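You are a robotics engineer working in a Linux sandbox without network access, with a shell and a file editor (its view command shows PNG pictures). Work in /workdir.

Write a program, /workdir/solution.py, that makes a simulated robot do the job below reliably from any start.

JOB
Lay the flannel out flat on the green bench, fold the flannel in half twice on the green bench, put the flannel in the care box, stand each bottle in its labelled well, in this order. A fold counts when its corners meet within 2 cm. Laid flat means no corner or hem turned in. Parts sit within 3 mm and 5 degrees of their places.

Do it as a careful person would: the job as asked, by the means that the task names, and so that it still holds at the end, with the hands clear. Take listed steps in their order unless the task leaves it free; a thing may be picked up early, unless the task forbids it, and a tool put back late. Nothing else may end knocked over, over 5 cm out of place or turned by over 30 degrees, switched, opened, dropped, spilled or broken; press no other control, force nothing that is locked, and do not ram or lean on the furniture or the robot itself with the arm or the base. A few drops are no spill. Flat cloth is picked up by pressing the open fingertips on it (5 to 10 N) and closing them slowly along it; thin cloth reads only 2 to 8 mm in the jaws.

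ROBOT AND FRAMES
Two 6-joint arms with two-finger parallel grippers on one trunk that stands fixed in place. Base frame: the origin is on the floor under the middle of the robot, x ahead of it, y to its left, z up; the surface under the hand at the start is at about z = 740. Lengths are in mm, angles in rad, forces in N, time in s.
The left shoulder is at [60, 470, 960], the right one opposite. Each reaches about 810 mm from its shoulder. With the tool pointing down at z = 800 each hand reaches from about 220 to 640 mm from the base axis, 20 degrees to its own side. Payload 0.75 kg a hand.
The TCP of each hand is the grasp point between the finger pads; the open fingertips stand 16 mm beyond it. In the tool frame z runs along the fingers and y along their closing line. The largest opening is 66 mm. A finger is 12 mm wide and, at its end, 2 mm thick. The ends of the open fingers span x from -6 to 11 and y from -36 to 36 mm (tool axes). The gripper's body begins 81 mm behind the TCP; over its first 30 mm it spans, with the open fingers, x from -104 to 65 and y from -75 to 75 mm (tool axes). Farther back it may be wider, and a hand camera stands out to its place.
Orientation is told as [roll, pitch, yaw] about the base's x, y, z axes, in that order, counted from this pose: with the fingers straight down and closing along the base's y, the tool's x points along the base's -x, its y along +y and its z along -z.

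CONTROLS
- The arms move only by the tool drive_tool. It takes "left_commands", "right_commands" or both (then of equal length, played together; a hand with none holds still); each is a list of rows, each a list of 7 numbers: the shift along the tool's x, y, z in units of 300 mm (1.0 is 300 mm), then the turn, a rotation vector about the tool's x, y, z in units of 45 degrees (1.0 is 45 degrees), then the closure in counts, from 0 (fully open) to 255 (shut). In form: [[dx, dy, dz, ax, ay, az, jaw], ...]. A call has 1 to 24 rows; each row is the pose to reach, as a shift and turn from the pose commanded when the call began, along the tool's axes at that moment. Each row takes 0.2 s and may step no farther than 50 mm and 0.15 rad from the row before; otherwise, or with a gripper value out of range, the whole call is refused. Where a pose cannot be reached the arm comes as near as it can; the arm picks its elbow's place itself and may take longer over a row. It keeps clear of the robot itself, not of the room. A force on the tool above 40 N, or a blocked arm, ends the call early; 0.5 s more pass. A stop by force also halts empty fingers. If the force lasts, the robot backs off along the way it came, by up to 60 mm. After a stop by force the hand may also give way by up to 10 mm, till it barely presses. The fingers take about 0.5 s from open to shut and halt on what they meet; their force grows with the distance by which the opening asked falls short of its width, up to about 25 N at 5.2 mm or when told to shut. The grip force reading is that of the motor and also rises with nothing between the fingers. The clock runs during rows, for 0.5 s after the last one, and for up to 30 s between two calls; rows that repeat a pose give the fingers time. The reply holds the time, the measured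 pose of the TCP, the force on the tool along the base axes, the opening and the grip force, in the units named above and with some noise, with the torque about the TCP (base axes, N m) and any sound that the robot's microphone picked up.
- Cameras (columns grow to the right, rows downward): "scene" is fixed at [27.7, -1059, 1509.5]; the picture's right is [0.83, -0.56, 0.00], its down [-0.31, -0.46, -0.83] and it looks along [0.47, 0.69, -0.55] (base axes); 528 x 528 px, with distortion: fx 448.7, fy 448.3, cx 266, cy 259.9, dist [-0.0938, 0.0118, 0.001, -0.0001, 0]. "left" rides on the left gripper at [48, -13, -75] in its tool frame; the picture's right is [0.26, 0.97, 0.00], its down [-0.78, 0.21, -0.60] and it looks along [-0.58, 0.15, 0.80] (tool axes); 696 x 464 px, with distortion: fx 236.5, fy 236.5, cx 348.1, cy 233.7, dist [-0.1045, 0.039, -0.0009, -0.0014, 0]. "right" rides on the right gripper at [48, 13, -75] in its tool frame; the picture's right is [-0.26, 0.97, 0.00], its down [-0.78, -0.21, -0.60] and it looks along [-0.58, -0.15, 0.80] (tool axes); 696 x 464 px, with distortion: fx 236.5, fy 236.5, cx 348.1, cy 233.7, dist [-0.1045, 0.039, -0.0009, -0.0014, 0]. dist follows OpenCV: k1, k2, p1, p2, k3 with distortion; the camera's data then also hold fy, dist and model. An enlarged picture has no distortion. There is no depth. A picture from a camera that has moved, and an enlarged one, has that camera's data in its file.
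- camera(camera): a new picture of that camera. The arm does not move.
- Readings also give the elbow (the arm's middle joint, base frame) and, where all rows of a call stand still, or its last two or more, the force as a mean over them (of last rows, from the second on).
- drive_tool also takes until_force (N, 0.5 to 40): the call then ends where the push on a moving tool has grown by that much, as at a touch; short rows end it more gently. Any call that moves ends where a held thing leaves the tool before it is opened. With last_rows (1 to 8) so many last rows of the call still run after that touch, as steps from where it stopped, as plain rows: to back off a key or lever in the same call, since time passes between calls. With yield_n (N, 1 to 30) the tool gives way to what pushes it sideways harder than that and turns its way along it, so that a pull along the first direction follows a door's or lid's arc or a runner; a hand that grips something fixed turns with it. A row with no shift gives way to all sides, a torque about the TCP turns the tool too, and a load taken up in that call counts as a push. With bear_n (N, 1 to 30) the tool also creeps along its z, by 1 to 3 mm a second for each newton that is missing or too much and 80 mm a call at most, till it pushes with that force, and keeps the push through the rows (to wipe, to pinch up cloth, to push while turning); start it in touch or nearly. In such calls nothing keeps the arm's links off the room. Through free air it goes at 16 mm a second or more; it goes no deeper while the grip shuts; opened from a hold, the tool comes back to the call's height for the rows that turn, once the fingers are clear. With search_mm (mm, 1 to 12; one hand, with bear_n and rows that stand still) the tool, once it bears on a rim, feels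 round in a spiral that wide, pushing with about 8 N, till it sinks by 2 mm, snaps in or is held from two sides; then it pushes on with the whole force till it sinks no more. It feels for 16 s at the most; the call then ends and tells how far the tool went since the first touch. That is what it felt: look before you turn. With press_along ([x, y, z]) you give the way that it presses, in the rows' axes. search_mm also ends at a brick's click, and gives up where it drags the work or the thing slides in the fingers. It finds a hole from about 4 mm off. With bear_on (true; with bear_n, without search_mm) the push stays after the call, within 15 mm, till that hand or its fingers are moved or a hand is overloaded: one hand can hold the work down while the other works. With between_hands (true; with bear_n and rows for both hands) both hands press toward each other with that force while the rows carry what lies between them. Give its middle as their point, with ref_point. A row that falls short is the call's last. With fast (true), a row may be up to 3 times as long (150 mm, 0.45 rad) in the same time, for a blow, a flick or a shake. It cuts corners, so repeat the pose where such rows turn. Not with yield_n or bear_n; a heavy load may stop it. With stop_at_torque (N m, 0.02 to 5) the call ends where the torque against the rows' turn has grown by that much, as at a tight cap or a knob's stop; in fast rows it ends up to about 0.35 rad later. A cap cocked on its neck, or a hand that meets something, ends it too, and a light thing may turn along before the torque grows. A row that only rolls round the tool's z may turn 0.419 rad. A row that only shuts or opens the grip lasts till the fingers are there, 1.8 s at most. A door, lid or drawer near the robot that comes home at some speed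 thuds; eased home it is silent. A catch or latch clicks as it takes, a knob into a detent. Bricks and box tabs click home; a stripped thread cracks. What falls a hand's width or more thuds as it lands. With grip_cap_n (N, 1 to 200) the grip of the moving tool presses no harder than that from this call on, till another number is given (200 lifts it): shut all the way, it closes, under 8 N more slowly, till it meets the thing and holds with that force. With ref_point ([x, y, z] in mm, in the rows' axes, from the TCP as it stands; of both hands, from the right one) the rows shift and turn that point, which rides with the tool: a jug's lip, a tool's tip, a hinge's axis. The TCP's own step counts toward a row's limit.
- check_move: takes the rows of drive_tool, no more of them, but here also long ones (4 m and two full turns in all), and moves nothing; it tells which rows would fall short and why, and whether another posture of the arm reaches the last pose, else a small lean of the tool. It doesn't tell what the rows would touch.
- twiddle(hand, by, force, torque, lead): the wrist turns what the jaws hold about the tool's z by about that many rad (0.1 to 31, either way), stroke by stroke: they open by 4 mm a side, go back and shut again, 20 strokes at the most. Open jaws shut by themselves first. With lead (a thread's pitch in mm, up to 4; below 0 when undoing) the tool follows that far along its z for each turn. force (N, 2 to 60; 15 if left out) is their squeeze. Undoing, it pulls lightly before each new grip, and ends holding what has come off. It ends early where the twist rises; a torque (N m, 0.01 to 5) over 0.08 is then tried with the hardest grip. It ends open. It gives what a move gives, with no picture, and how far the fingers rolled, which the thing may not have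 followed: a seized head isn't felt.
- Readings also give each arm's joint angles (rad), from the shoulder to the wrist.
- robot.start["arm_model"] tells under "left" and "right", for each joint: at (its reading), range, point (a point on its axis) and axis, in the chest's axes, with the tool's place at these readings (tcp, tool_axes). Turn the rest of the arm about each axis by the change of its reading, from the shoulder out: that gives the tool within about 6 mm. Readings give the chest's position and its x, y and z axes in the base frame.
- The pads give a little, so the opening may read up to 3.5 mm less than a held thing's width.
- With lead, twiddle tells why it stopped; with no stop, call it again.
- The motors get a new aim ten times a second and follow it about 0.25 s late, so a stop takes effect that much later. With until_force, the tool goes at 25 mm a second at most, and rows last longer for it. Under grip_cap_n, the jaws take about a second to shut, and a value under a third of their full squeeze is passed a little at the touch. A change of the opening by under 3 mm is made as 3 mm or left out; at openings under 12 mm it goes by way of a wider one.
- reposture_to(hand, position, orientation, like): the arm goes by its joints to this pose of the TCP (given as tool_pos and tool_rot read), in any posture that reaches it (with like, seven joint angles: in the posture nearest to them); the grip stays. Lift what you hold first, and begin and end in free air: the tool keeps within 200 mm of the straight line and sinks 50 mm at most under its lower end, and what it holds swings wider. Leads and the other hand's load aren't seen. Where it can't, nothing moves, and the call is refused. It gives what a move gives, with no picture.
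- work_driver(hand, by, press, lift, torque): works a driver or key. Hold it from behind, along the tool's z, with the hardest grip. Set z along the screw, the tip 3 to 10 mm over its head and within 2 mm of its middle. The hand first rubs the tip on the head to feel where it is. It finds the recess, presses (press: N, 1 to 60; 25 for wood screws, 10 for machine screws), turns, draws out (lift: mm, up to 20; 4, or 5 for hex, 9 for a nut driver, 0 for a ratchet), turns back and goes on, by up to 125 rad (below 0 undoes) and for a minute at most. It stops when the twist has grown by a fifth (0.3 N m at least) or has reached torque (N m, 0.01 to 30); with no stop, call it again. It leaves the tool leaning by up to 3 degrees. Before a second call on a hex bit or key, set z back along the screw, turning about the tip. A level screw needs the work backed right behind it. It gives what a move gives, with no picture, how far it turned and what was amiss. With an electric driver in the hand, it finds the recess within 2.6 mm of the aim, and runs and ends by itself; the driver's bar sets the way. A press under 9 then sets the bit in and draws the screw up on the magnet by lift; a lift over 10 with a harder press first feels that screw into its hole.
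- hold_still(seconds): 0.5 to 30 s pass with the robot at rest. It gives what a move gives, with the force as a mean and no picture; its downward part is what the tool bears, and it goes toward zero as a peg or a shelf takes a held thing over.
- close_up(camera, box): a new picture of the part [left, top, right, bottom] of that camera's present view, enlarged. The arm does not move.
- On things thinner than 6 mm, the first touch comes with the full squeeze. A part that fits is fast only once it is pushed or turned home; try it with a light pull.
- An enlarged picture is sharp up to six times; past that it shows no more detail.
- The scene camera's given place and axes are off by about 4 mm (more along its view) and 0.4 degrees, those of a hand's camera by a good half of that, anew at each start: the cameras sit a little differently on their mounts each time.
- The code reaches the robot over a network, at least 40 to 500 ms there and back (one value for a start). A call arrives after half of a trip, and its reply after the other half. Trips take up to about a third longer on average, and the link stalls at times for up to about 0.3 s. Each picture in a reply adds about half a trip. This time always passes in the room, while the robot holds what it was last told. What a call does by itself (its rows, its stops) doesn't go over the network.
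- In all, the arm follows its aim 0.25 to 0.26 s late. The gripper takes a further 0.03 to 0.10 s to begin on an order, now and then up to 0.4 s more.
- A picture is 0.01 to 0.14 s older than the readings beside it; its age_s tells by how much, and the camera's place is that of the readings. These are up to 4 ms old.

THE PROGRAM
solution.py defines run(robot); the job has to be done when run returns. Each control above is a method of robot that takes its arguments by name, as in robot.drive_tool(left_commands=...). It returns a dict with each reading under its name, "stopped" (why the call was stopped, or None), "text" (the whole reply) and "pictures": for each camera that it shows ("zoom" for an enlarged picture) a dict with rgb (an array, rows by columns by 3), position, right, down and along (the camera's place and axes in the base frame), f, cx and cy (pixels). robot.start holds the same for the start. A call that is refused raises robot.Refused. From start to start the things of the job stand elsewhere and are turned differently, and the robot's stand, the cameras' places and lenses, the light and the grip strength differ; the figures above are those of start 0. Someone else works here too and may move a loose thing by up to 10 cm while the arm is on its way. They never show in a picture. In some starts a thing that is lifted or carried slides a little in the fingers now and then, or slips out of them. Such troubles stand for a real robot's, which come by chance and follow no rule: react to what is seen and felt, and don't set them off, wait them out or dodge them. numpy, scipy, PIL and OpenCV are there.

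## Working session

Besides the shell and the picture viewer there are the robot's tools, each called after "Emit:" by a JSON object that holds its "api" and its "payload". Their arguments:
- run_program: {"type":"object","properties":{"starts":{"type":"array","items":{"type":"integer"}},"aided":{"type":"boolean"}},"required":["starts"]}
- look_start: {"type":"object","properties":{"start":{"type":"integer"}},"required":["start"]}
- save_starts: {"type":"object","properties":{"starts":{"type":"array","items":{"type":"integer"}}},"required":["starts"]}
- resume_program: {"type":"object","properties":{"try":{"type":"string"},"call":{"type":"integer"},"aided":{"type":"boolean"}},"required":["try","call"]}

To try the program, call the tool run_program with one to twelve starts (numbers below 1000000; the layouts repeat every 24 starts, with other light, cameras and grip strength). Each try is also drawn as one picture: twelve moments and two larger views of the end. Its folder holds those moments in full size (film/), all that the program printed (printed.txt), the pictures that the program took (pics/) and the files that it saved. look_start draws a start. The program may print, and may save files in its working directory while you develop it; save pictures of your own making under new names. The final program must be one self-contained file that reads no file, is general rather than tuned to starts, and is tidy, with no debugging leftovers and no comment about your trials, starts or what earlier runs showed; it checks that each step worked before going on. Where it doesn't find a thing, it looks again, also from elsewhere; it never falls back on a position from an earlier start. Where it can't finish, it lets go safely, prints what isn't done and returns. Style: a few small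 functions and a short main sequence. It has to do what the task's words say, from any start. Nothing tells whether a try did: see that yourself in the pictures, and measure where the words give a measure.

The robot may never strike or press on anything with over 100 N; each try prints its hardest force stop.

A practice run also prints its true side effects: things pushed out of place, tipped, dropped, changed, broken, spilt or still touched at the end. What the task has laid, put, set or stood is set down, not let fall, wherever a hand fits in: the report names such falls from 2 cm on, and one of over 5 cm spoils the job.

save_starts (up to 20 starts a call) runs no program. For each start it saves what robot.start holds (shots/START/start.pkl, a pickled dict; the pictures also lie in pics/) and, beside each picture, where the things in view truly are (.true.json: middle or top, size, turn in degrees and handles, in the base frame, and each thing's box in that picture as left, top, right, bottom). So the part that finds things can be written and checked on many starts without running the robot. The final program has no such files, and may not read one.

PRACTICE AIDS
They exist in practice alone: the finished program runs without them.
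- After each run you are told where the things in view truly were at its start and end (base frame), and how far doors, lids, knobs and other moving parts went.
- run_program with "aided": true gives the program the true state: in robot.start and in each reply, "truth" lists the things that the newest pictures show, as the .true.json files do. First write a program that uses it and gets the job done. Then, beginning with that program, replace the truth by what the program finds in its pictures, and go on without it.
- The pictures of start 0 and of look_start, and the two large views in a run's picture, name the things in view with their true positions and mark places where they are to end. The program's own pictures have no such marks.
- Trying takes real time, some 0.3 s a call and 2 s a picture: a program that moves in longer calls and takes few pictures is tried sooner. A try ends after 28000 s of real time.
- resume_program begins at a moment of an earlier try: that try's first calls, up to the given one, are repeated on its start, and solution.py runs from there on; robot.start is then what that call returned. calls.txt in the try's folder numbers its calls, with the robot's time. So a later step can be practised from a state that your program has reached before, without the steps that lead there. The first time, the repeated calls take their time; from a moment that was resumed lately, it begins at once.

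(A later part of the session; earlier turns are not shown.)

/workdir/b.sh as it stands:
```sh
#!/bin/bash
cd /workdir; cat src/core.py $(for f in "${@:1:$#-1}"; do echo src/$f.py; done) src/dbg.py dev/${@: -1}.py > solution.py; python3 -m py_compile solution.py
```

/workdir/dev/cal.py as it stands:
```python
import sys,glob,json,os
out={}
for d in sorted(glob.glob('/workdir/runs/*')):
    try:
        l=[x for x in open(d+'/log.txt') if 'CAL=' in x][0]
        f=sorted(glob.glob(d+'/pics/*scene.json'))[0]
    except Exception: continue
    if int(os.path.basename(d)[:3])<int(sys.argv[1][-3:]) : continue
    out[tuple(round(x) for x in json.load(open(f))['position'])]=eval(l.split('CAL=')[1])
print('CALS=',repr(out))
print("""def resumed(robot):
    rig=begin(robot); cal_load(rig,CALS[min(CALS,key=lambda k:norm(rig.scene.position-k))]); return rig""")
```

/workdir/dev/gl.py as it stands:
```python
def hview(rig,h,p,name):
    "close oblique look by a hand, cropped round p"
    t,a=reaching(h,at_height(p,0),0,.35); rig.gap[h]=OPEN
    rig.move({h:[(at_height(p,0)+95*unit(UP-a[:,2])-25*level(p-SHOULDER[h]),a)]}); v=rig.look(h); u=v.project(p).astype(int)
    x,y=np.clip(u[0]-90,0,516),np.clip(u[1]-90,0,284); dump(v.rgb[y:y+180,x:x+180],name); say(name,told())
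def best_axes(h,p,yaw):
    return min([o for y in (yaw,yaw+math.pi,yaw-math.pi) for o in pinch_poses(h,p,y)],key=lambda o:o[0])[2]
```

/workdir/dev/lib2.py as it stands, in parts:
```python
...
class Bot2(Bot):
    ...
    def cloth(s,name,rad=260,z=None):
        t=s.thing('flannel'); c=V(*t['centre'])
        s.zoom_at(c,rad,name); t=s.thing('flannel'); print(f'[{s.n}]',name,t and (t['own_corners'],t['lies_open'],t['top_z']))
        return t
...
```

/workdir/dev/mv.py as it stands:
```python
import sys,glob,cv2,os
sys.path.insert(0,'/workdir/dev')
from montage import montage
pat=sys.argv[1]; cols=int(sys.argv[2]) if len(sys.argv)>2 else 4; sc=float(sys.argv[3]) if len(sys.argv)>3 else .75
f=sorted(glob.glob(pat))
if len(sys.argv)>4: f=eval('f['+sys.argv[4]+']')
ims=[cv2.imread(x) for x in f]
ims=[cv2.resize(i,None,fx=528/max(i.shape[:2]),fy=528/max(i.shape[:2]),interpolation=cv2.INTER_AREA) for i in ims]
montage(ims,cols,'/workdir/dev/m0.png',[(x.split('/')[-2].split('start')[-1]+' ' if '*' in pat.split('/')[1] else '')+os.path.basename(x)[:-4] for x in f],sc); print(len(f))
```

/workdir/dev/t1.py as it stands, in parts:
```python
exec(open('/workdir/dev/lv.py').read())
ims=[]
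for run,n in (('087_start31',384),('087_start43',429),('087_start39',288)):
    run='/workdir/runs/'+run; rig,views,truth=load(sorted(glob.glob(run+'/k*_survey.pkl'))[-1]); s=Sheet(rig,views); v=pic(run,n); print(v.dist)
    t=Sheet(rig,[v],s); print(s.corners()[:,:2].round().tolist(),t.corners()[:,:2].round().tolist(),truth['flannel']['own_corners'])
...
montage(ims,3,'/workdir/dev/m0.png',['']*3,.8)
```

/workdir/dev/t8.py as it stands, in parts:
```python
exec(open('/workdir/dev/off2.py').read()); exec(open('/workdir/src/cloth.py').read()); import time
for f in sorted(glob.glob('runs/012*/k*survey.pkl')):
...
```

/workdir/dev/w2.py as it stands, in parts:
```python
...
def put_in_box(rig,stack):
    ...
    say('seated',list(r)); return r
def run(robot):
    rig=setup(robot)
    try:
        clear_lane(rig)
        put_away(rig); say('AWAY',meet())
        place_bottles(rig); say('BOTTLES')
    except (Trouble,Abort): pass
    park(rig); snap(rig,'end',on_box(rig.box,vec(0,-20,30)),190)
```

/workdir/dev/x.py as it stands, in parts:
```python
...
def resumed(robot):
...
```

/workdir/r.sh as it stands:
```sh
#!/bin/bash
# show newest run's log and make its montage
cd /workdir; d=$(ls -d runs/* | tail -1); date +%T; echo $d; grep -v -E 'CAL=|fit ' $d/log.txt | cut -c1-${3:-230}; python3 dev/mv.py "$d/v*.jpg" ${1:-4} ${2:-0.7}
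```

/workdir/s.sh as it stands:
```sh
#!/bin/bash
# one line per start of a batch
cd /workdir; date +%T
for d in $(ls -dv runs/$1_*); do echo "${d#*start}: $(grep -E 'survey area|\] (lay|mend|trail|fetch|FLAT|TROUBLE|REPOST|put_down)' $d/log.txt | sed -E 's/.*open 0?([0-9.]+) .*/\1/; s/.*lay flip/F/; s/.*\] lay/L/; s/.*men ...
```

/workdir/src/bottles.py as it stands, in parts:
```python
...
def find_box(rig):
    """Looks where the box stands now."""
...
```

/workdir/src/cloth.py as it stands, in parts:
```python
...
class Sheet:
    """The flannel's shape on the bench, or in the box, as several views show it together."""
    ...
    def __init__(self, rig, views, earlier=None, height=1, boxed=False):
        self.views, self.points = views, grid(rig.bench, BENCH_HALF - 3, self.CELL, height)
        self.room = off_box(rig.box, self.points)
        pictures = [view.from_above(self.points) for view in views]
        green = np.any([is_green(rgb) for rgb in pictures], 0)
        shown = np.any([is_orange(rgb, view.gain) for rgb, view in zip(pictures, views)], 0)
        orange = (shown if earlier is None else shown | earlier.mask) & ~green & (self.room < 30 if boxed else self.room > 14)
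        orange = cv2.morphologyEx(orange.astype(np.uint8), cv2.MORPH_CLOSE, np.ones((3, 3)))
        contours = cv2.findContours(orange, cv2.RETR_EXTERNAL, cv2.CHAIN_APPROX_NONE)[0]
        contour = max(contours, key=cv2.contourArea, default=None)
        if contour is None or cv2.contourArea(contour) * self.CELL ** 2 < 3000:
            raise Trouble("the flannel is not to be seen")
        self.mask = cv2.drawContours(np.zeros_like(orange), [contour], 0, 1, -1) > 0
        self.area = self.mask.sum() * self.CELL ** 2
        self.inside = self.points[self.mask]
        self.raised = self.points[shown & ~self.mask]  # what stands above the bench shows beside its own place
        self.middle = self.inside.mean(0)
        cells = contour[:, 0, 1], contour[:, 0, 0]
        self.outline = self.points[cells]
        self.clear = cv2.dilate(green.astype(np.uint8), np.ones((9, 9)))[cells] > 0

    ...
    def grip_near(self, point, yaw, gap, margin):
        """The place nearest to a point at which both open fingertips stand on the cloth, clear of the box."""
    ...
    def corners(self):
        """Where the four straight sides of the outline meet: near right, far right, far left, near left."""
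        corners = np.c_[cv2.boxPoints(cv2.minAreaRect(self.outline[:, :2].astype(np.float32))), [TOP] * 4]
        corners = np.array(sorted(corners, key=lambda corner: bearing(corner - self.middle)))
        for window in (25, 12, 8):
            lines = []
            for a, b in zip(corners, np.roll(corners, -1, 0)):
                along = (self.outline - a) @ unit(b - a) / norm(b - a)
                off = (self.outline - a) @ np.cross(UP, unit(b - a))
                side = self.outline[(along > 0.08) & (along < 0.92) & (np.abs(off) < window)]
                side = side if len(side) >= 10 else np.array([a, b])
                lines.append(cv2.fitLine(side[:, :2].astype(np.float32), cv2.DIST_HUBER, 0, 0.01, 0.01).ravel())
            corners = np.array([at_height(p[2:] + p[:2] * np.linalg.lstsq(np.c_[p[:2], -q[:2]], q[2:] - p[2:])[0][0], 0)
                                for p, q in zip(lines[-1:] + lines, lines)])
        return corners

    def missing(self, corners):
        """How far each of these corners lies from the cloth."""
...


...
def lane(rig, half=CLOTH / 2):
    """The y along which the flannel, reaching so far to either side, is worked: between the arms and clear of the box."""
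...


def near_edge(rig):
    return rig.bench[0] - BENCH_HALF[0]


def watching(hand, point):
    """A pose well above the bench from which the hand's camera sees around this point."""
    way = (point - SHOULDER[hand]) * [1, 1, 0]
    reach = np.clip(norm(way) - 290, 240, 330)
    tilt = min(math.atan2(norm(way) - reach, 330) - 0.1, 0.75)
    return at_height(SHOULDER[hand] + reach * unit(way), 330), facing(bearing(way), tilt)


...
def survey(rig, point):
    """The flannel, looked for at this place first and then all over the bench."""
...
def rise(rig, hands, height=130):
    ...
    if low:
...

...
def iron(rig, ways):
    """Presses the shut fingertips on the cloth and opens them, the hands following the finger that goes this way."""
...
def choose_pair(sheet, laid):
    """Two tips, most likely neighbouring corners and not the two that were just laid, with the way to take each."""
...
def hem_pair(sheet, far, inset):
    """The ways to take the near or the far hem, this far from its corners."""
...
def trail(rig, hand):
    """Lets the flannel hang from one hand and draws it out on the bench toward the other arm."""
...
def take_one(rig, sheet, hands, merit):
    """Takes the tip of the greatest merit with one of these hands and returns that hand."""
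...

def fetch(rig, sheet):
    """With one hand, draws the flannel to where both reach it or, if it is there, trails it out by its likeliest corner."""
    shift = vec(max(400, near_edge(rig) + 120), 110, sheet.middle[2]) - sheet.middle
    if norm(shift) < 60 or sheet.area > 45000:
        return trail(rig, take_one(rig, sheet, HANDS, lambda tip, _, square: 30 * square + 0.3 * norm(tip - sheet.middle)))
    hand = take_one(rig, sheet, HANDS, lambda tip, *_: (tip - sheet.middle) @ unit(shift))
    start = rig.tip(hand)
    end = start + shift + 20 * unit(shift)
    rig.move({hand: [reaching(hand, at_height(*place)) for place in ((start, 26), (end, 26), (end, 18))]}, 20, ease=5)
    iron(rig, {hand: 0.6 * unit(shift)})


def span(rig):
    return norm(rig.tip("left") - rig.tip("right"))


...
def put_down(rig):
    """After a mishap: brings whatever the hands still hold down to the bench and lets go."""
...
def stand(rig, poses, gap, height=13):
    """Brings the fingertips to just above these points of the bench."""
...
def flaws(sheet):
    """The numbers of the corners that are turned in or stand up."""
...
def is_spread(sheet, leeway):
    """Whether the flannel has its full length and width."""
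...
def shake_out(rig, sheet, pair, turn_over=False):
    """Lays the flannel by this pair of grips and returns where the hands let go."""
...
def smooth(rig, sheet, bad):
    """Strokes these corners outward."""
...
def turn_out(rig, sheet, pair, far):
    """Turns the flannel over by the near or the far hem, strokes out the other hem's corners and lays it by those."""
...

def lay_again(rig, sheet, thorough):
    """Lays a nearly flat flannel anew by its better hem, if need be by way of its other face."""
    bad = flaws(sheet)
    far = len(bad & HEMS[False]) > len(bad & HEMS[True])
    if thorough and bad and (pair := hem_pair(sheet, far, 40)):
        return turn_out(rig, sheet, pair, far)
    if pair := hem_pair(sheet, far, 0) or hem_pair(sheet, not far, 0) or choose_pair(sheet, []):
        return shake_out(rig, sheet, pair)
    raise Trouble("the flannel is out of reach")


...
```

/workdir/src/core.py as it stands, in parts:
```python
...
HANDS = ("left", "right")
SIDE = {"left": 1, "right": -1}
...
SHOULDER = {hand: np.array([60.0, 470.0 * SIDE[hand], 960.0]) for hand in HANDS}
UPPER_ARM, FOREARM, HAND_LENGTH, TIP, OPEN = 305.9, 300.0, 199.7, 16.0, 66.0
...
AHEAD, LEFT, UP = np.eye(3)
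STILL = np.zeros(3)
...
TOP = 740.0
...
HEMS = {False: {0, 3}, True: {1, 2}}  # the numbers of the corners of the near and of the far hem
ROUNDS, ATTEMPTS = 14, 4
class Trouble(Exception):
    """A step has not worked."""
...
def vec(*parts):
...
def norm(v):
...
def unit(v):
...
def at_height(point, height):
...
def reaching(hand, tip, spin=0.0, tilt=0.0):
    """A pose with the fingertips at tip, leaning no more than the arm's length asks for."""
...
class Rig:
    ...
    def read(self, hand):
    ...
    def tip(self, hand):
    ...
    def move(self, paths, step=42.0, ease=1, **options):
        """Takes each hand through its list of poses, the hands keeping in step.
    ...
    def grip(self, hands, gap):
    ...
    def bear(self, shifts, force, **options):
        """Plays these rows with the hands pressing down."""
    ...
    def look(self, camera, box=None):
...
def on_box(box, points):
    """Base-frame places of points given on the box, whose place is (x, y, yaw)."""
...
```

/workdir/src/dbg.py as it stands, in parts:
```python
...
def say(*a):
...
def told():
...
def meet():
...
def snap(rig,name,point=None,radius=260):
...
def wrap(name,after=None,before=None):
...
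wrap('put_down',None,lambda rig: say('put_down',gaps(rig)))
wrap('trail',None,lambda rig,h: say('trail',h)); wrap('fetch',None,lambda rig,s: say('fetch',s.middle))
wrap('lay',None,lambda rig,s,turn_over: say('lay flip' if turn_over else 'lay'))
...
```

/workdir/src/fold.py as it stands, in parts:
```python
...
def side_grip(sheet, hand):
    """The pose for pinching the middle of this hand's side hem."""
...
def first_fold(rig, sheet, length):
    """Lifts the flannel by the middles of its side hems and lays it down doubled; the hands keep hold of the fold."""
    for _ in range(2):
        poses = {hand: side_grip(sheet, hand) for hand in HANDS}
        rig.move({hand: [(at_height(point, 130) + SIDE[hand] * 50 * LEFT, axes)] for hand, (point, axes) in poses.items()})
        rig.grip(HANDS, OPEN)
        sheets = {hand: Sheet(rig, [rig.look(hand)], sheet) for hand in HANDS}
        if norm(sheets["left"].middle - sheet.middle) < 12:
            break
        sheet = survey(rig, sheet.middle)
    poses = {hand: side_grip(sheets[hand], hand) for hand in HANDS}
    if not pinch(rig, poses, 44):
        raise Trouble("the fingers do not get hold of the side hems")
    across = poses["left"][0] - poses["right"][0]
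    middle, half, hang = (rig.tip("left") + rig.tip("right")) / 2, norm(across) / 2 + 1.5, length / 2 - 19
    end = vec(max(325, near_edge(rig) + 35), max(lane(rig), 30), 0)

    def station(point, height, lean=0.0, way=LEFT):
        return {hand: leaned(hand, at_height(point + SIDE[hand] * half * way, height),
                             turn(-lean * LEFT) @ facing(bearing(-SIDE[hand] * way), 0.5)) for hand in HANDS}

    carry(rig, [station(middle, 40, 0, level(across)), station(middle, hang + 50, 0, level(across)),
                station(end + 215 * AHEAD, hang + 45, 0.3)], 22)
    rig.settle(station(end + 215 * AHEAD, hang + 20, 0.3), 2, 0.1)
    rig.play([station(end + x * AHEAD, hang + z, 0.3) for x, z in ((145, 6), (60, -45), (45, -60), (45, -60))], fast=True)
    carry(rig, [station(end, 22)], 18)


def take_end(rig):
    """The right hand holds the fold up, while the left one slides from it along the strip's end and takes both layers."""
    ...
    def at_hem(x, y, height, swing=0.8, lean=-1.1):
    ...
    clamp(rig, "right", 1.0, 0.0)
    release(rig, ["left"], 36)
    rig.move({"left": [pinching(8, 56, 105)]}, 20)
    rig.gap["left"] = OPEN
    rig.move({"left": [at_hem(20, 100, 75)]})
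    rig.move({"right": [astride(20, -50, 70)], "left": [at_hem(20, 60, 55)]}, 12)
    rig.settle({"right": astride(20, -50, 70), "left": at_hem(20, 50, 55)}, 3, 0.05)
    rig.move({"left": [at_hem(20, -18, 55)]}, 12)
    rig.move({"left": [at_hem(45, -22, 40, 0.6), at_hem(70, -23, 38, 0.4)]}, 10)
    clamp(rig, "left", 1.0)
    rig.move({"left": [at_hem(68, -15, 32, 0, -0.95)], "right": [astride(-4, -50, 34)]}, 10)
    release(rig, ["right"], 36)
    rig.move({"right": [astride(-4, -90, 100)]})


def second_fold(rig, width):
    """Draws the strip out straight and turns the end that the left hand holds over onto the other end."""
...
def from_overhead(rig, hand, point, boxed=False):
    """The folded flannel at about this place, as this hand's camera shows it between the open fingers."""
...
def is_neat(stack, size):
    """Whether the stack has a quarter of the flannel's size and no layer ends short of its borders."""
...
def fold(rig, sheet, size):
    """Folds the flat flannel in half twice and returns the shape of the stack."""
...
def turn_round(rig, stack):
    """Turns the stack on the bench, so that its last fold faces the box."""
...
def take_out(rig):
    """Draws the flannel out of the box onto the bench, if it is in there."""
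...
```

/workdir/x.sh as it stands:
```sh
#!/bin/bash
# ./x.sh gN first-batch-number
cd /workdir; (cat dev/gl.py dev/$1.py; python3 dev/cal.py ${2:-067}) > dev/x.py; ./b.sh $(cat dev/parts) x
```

```bash
cd /workdir && python3 - <<'E'
s=open('src/cloth.py').read()
s=s.replace('''        orange = cv2.morphologyEx(orange.astype(np.uint8), cv2.MORPH_CLOSE, np.ones((3, 3)))
''','''        orange = cv2.morphologyEx(orange.astype(np.uint8), cv2.MORPH_CLOSE, np.ones((3, 3)))
        orange = cv2.morphologyEx(orange, cv2.MORPH_OPEN, np.ones((3, 3)))
''')
s=s.replace('''        corners = np.c_[cv2.boxPoints(cv2.minAreaRect(self.outline[:, :2].astype(np.float32))), [TOP] * 4]
''','''        body = self.points[cv2.morphologyEx(self.mask.astype(np.uint8), cv2.MORPH_OPEN, np.ones((11, 11))) > 0]
        corners = np.c_[cv2.boxPoints(cv2.minAreaRect(body[:, :2].astype(np.float32))), [TOP] * 4]
''')
s=s.replace("tilt = min(math.atan2(norm(way) - reach, 330) - 0.1, 0.75)","tilt = np.clip(math.atan2(norm(way) - reach, 330) - 0.25, -0.1, 0.65)")
a=s.index('def fetch'); b=s.index('def span')
s=s[:a]+'''def fetch(rig, sheet, stuck):
    """With one hand, draws the flannel to where both reach it or, if it is there, trails it out by its likeliest corner."""
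    shift = vec(max(400, near_edge(rig) + 120), 110, sheet.middle[2]) - sheet.middle
    if stuck or norm(shift) < 60 or sheet.area > 45000:
        return trail(rig, take_one(rig, sheet, HANDS, lambda tip, _, square: 30 * square + 0.3 * norm(tip - sheet.middle)))
    hand = take_one(rig, sheet, HANDS, lambda tip, *_: (tip - sheet.middle) @ unit(shift))
    start = rig.tip(hand)
    end = start + shift + 20 * unit(shift)
    rig.move({hand: [reaching(hand, at_height(*place)) for place in ((start, 26), (end, 26), (end, 18))]}, 20, ease=5)
    iron(rig, {hand: 0.6 * unit(shift)})


def draw_near(rig, sheet):
    """Slides the flannel under the right hand's fingertips till that hand reaches its far corner; returns its shape."""
    corner = sheet.outline[(sheet.outline @ vec(1, -0.7, 0)).argmax()]
    excess = norm((corner - SHOULDER["right"])[:2]) - 620
    if excess < 25:
        return sheet
    stand(rig, {"right": reaching("right", sheet.grip_near(corner + vec(-1.3 * excess - 40, 25, 0), 0, 10, 15))}, 0.0)
    rig.bear({"right": [(-1.3 * excess * share * AHEAD, STILL, 0.0) for share in [0] * 9 + [*np.linspace(0, 1, 15)]]}, 4)
    return survey(rig, sheet.middle)


'''+s[b:]
a=s.index('def lay_again')
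s=s[:a]+'''def lay_again(rig, sheet, holds_far, thorough):
    """Lays a nearly flat flannel anew by its better or less tried hem, if need be by way of its other face."""
    bad = flaws(sheet)
    far = min(HEMS, key=lambda far: len(bad & HEMS[far]) + 0.6 * holds_far[-2:].count(far) + 0.1 * (holds_far[-1:] == [far]))
    sheet = draw_near(rig, sheet) if far else sheet
    if thorough and bad and (pair := hem_pair(sheet, far, 40)):
        return turn_out(rig, sheet, pair, far)
    if pair := hem_pair(sheet, far, 0) or hem_pair(sheet, not far, 0) or choose_pair(sheet, []):
        return shake_out(rig, sheet, pair)
    raise Trouble("the flannel is out of reach")


def flatten(rig):
    """Shakes the flannel out and smooths it till it lies flat, and returns its shape."""
    place, areas, laid, holds_far, relays, swept = vec(450, lane(rig) + 120, TOP), [], [], [], 0, False
    for _ in range(ROUNDS):
        sheet = survey(rig, place)
        place, bad = vec(450, lane(rig), TOP), flaws(sheet)
        if is_spread(sheet, 10 + min(relays, 5)) and not bad:
            return sheet
        swept = bad and not swept and is_spread(sheet, 16)
        areas.append(sheet.area)
        stuck = len(areas) > 3 and max(areas[-3:]) < 1.05 * areas[-4]
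        try:
            if swept:
                smooth(rig, sheet, bad)
                continue
            if sheet.area > 80000 and sheet.missing(sheet.corners()).max() < 45:
                areas, relays = [], relays + 1
                laid = lay_again(rig, sheet, holds_far, relays % 3 == 0)
            else:
                sheet = draw_near(rig, sheet) if sheet.area > 58000 and holds_far[-1:] == [False] else sheet
                if stuck or not (pair := choose_pair(sheet, laid)):
                    areas, laid, holds_far = [], [], []
                    fetch(rig, sheet, stuck)
                    continue
                laid = shake_out(rig, sheet, pair)
            holds_far.append(laid[0, 0] > 450)
        except Trouble:
            put_down(rig)
    raise Trouble("the flannel does not come to lie flat")
'''
open('src/cloth.py','w').write(s)
s=open('src/fold.py').read()
s=s.replace('''    for _ in range(2):
        poses = {hand: side_grip(sheet, hand) for hand in HANDS}
        rig.move({hand: [(at_height(point, 130) + SIDE[hand] * 50 * LEFT, axes)] for hand, (point, axes) in poses.items()})
        rig.grip(HANDS, OPEN)
        sheets = {hand: Sheet(rig, [rig.look(hand)], sheet) for hand in HANDS}
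        if norm(sheets["left"].middle - sheet.middle) < 12:
            break
        sheet = survey(rig, sheet.middle)
    poses = {hand: side_grip(sheets[hand], hand) for hand in HANDS}
''','''    rough = {hand: side_grip(sheet, hand) for hand in HANDS}
    rig.move({hand: [(at_height(point, 130) + SIDE[hand] * 50 * LEFT, axes)] for hand, (point, axes) in rough.items()})
    poses = {hand: side_grip(Sheet(rig, [rig.look(hand)], sheet), hand) for hand in HANDS}
    if max(norm(poses[hand][0] - rough[hand][0]) for hand in HANDS) > 16:
        raise Trouble("the flannel is no longer where it was")
''')
s=s.replace('''    rig.move({"left": [at_hem(45, -22, 40, 0.6), at_hem(70, -23, 38, 0.4)]}, 10)
''','''    rig.move({"left": [at_hem(45, -22, 44, 0.6), at_hem(70, -23, 43, 0.4)]}, 10, may_stop=True)
''')
open('src/fold.py','w').write(s)
s=open('src/dbg.py').read()
s=s.replace("wrap('fetch',None,lambda rig,s: say('fetch',s.middle))","wrap('fetch',None,lambda rig,s,st: say('fetch',s.middle,st))\nwrap('draw_near',lambda r,rig,s: r is s or say('drawn'))")
open('src/dbg.py','w').write(s)
s=open('s.sh').read().replace("lay|mend|","lay|drawn|mend|").replace("s/.*mend.*/m/;","s/.*mend.*/m/; s/.*drawn.*/d/;")
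open('s.sh','w').write(s)
E
python3 dev/t1.py; grep -n 'FLAT' runs/087_start{33,45}/log.txt | cut -c1-60
```

```text
[-0.1   0.04 -0.   -0.    0.  ]
[[301.0, -101.0], [590.0, -94.0], [577.0, 219.0], [283.0, 211.0]] [[301.0, -101.0], [592.0, -94.0], [577.0, 232.0], [284.0, 208.0]] [[288.0, 202.0, 741.0], [576.0, 212.0, 741.0], [594.0, -96.0, 742.0], [304.0, -109.0, 743.0]]
[-0.1   0.04 -0.   -0.    0.  ]
[[290.0, -146.0], [593.0, -161.0], [603.0, 130.0], [292.0, 150.0]] [[288.0, -146.0], [593.0, -160.0], [603.0, 129.0], [292.0, 151.0]] [[296.0, 150.0, 741.0], [293.0, -144.0, 745.0], [599.0, -159.0, 747.0], [609.0, 127.0, 751.0]]
[-0.1   0.04 -0.   -0.    0.  ]
[[267.0, -86.0], [554.0, -104.0], [580.0, 202.0], [288.0, 228.0]] [[267.0, -86.0], [555.0, -104.0], [579.0, 202.0], [288.0, 228.0]] [[577.0, 202.0, 744.0], [283.0, 230.0, 744.0], [263.0, -83.0, 741.0], [550.0, -96.0, 750.0]]
runs/087_start33/log.txt:35:[191 t=341 r=440] FLAT [[629, 19
runs/087_start45/log.txt:57:[279 t=450 r=686] FLAT [[286, 13
```

```bash
cd /workdir && python3 - <<'E'
s=open('src/cloth.py').read()
s=s.replace('''        contour = max(contours, key=cv2.contourArea, default=None)
        if contour is None or cv2.contourArea(contour) * self.CELL ** 2 < 3000:
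            raise Trouble("the flannel is not to be seen")
        self.mask = cv2.drawContours(np.zeros_like(orange), [contour], 0, 1, -1) > 0
''','''        contour = max(contours, key=cv2.contourArea, default=np.zeros((1, 1, 2), int))
        filled = cv2.drawContours(np.zeros_like(orange), [contour], 0, 1, -1)
        self.mask, self.body = filled > 0, self.points[cv2.morphologyEx(filled, cv2.MORPH_OPEN, np.ones((11, 11))) > 0]
        if len(self.body) * self.CELL ** 2 < 2500:
            raise Trouble("the flannel is not to be seen")
''')
s=s.replace('''        body = self.points[cv2.morphologyEx(self.mask.astype(np.uint8), cv2.MORPH_OPEN, np.ones((11, 11))) > 0]
        corners = np.c_[cv2.boxPoints(cv2.minAreaRect(body[:, :2]''','''        corners = np.c_[cv2.boxPoints(cv2.minAreaRect(self.body[:, :2]''')
open('src/cloth.py','w').write(s)
E
python3 dev/t1.py | head -2
python3 - <<'E'
s=open('/workdir/dev/w2.py').read()
s=s[:s.index('def run')]+'''def run(robot):
    rig=resumed(robot); size=vec(312,293)
    take_end(rig); second_fold(rig,size[1])
    stack = from_overhead(rig, "left", rig.tip("left") + 85 * LEFT); is_neat(stack,size)
    turn_round(rig, stack); find_box(rig)
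    stack=from_overhead(rig, "left", stack.middle + 40 * AHEAD); is_neat(stack,size)
    put_in_box(rig, stack)
    is_neat(from_overhead(rig, "right", on_box(rig.box, STILL), boxed=True), size)
    take_out(rig)
    global ROUNDS; ROUNDS=2
    try: flatten(rig)
    except Trouble: pass
'''
open('/workdir/dev/g42.py','w').write(s)
E
./x.sh g42 082
```

```text
[-0.1   0.04 -0.   -0.    0.  ]
[[301.0, -101.0], [590.0, -94.0], [577.0, 219.0], [283.0, 211.0]] [[301.0, -101.0], [592.0, -94.0], [577.0, 232.0], [284.0, 208.0]] [[288.0, 202.0, 741.0], [576.0, 212.0, 741.0], [594.0, -96.0, 742.0], [304.0, -109.0, 743.0]]
```

Emit:
{"api": "resume_program", "payload": {"try": "082_start31", "call": 196, "aided": true}}

```text
start 31: the program ran to its end; ended at 630 s after 151 calls; force stops 0; side effects: none; picture: runs/088_start31/film.png
truly, at the start (base frame, mm): flannel middle [424.0, 238.0, 760.0], its own corners [[485.0, 242.0, 741.0], [520.0, 173.0, 759.0], [385.0, 178.0, 748.0], [404.0, 365.0, 741.0]], 26% lying open; green bench top [548.0, 20.0, 740.0], turned -90.0 degrees; care box top [418.0, -244.0, 744.0], turned -90.0 degrees; polish bottle middle [605.0, -277.0, 791.0], turned -21.0 degrees; oil bottle middle [603.0, -184.0, 785.0], turned -55.0 degrees; saddle middle [458.0, -780.0, 747.0], turned -95.0 degrees; height wheel middle [413.0, -845.0, 744.0], turned -90.0 degrees; saddle middle [508.0, -780.0, 747.0], turned -91.0 degrees; tailpiece middle [523.0, -835.0, 747.0], turned -92.0 degrees; saddle middle [558.0, -780.0, 747.0], turned -87.0 degrees; bridge bar middle [523.0, -895.0, 745.0], turned -88.0 degrees; saddle middle [608.0, -780.0, 747.0], turned -83.0 degrees
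truly, at the end (base frame, mm): flannel middle [553.0, 108.0, 744.0], its own corners [[509.0, 308.0, 744.0], [394.0, 50.0, 741.0], [603.0, -95.0, 743.0], [554.0, 164.0, 773.0]], 66% lying open; green bench top [548.0, 20.0, 740.0], turned -90.0 degrees; care box top [418.0, -244.0, 744.0], turned -90.0 degrees; polish bottle middle [605.0, -277.0, 791.0], turned -21.0 degrees; oil bottle middle [592.0, -456.0, 785.0], turned -79.0 degrees; care box middle [418.0, -270.0, 756.0], turned -90.0 degrees
```

```bash
cd /workdir && ./r.sh 5 0.6 200 | grep -v WRIST | sed -E 's/open [^ ]+ top [^ ]+//'
```

```text
22:53:15
runs/088_start31
[7 t=339 r=32] clamp right 2.2
[15 t=357 r=69] clamp left 2.2
[19 t=362 r=84] end_taken [[459, 208, 743], [453, -81, 743], [456, -87, 741], [447, 207, 742]]  [7, 12, 288, 289, 294, 295]
[19 t=362 r=84] gaps [2.2, 35.5]
[31 t=386 r=139] fold2 [[434, 67, 746], [441, 78, 743], [443, 72, 741], [441, 85, 747]]  [7, 8, 11, 13, 14, 19]
[31 t=386 r=139] gaps [25.9, 65.5]
[35 t=390 r=142] neat 0 [-2.3  8.7  4.3 -4. ] [5.1 8.6 5.  5.2] [7, 8, 11, 13, 14, 19]
[42 t=407 r=174] turned [[337, 225, 747], [333, 214, 743], [330, 220, 741], [334, 209, 748]]  [7, 7, 10, 12, 14, 16]
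[42 t=407 r=174] gaps [65.9, 65.5]
[45 t=409 r=177] box [ 412.6 -240.1] 0.001 [418.0, -244.0, 744.0]
[48 t=414 r=181] neat 0 [-0.  -1.5 -0.9  6.8] [5.2 5.1 5.  9.6] [7, 7, 10, 12, 14, 16]
[56 t=436 r=212] scooped [[338, 224, 748], [334, 213, 743], [330, 219, 741], [335, 207, 749]]  [7, 9, 12, 13, 15, 17]
[57 t=440 r=223] clamp right 7.4
[58 t=440 r=224] clamped [[338, 224, 748], [334, 213, 743], [330, 219, 741], [335, 207, 749]]  [7, 9, 12, 13, 15, 17]
[62 t=452 r=261] arrived [[350, -168, 751], [346, -176, 747], [344, -172, 745], [344, -193, 749]]  [5, 9, 10, 17, 21, 26]
[65 t=457 r=274] boxed [[350, -168, 751], [347, -176, 747], [344, -172, 745], [344, -192, 750]]  [5, 9, 9, 17, 21, 25]
[65 t=457 r=274] gaps [65.9, 27.8]
[68 t=460 r=279] neat 6 [-1.6 -2.2  6.2 13.3] [10.4  9.1 10.2 11.3] [5, 9, 9, 17, 21, 25]
[74 t=477 r=319] pinch True 44 [('r', [413.0, -251.0], 3.0, 'd', 68)]
[75 t=479 r=326] trail right
[88 t=506 r=373] survey area 21688 sides [133. 207. 117. 226.] miss [13. 32.  7. 43.] bulk [0.13, 0.05, 0.38, 0.0] [[365, 11, 742], [453, -94, 741], [398, -100, 741], [396, 18, 744]] 
[88 t=506 r=373] pair [([395.0, 102.0], 'no', 'end', 0.0, 'c3'), ([481.0, -116.0], 'no', 'end', 0.45, 'c1')]
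[93 t=519 r=387] pinch True 38 [('l', [401.0, 78.0], 4.1, 'd', 57)]
[98 t=530 r=407] pinch True 38 [('r', [469.0, -81.0], 1.9, 'd', 14)]
[98 t=530 r=407] lay
[99 t=535 r=420] stretch from 118
[109 t=545 r=448] stretched to 243 [1.9, 1.9] [6.7, -6.2, -1.6] [12.0, 12.4, 2.1]
[119 t=567 r=491] survey area 46595 sides [273. 320. 181. 149.] miss [ 4. 15. 12.  3.] bulk [0.01, 0.04, 0.08, 0.07] [[490, 131, 741], [574, -95, 741], [388, 9, 742], [559, 120, 749]] 
[119 t=567 r=491] pair [([629.0, 186.0], 'no', 'end', 0.5, 'c3'), ([386.0, 13.0], 'true', 'end', 0.35, 'c2')]
[128 t=584 r=505] pinch True 38 [('l', [608.0, 169.0], 2.2, 'd', 64)]
[137 t=600 r=531] pinch True 38 [('r', [412.0, 21.0], 1.9, 'd', 18)]
[137 t=600 r=531] lay
[138 t=604 r=541] stretch from 201
[146 t=612 r=554] stretched to 306 [2.2, 1.9] [13.9, -8.1, 4.1] [6.7, 6.5, -0.8]
[151 t=630 r=588] TROUBLE the flannel does not come to lie flat
12
```

View /workdir/dev/m0.png

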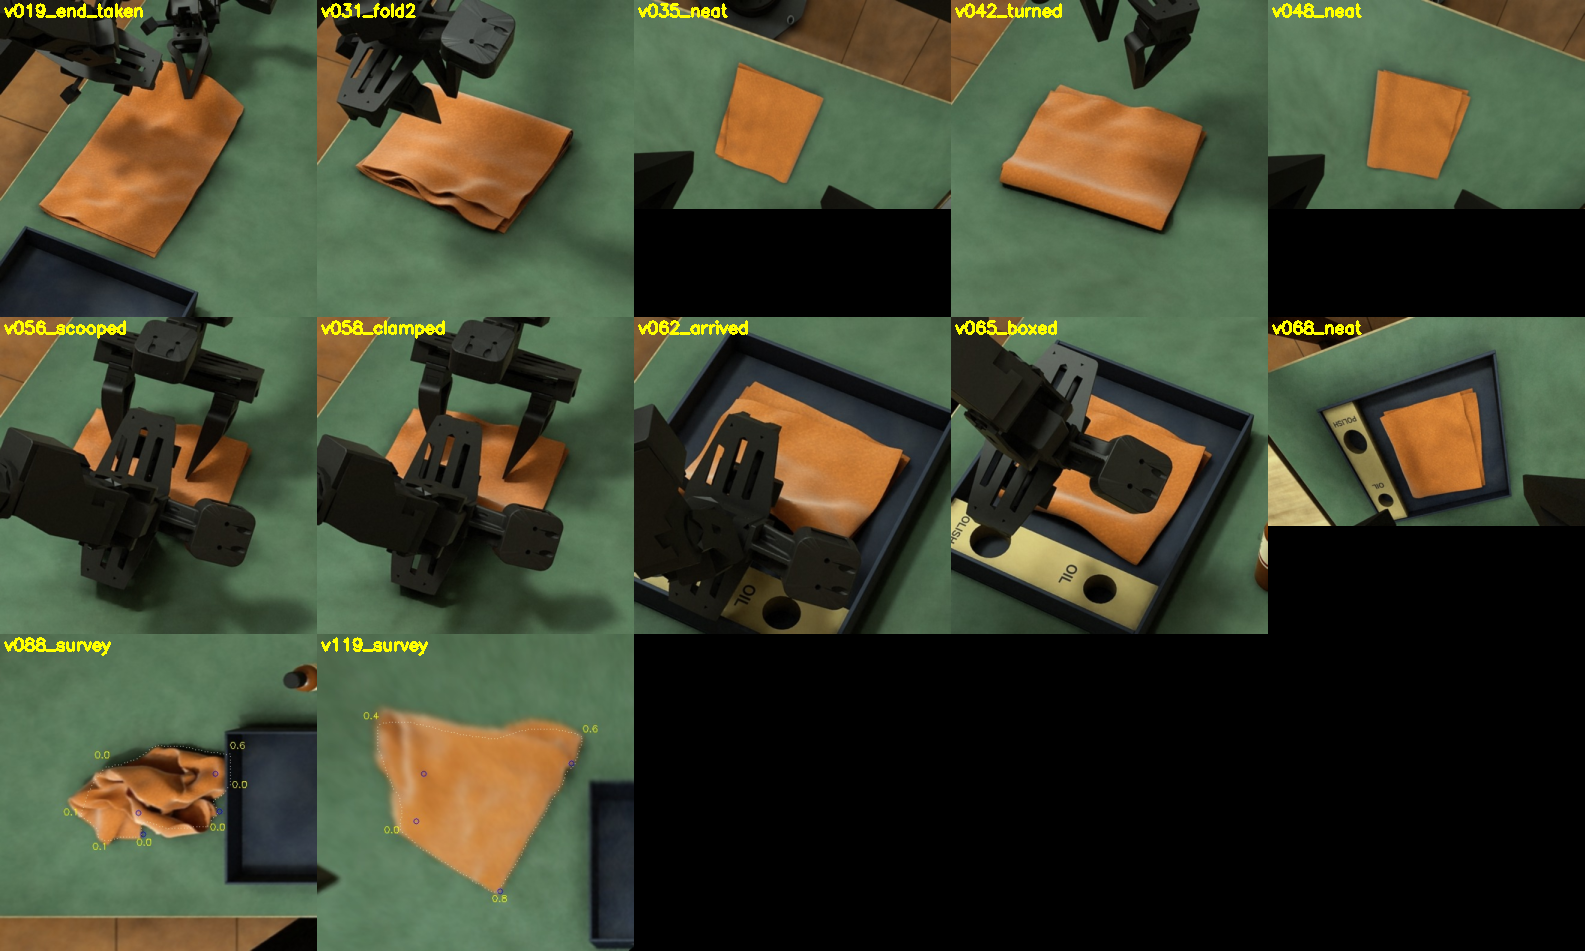

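```bash
cd /workdir && head -3 runs/088_start31/calls.txt; sed -n '46,50p;66,69p' runs/088_start31/calls.txt; cat > dev/g43.py <<'E'
def nudge(rig,hand,point,shift,force=2):
    stand(rig,{hand:reaching(hand,point)},0.0,19)
    rig.bear({hand:[(shift*f,STILL,0.0) for f in [0]*12+[*np.linspace(0,1,10)]+[1,1]]},force)
    say('F',rig.reading[hand+'_ft_force'],rig.tip(hand)); rise(rig,[hand])
def run(robot):
    rig=resumed(robot); say(told(),meet())
    for p,s in ((vec(375,-235,740),10*Y),(vec(375,-235,740),10*Y),(vec(420,-250,740),-12*Y),(vec(375,-235,740),8*X)):
        nudge(rig,'right',p,s); snap(rig,'nudged',None,130)
E
./x.sh g43 082
```

```text
1 0.2 s camera
2 3.7 s drive_tool
3 4.0 s camera
46 62.6 s drive_tool
47 63.7 s drive_tool
48 64.0 s camera
49 66.7 s drive_tool
50 67.9 s drive_tool
66 86.2 s drive_tool
67 87.6 s drive_tool
68 88.5 s drive_tool
69 89.5 s drive_tool
```

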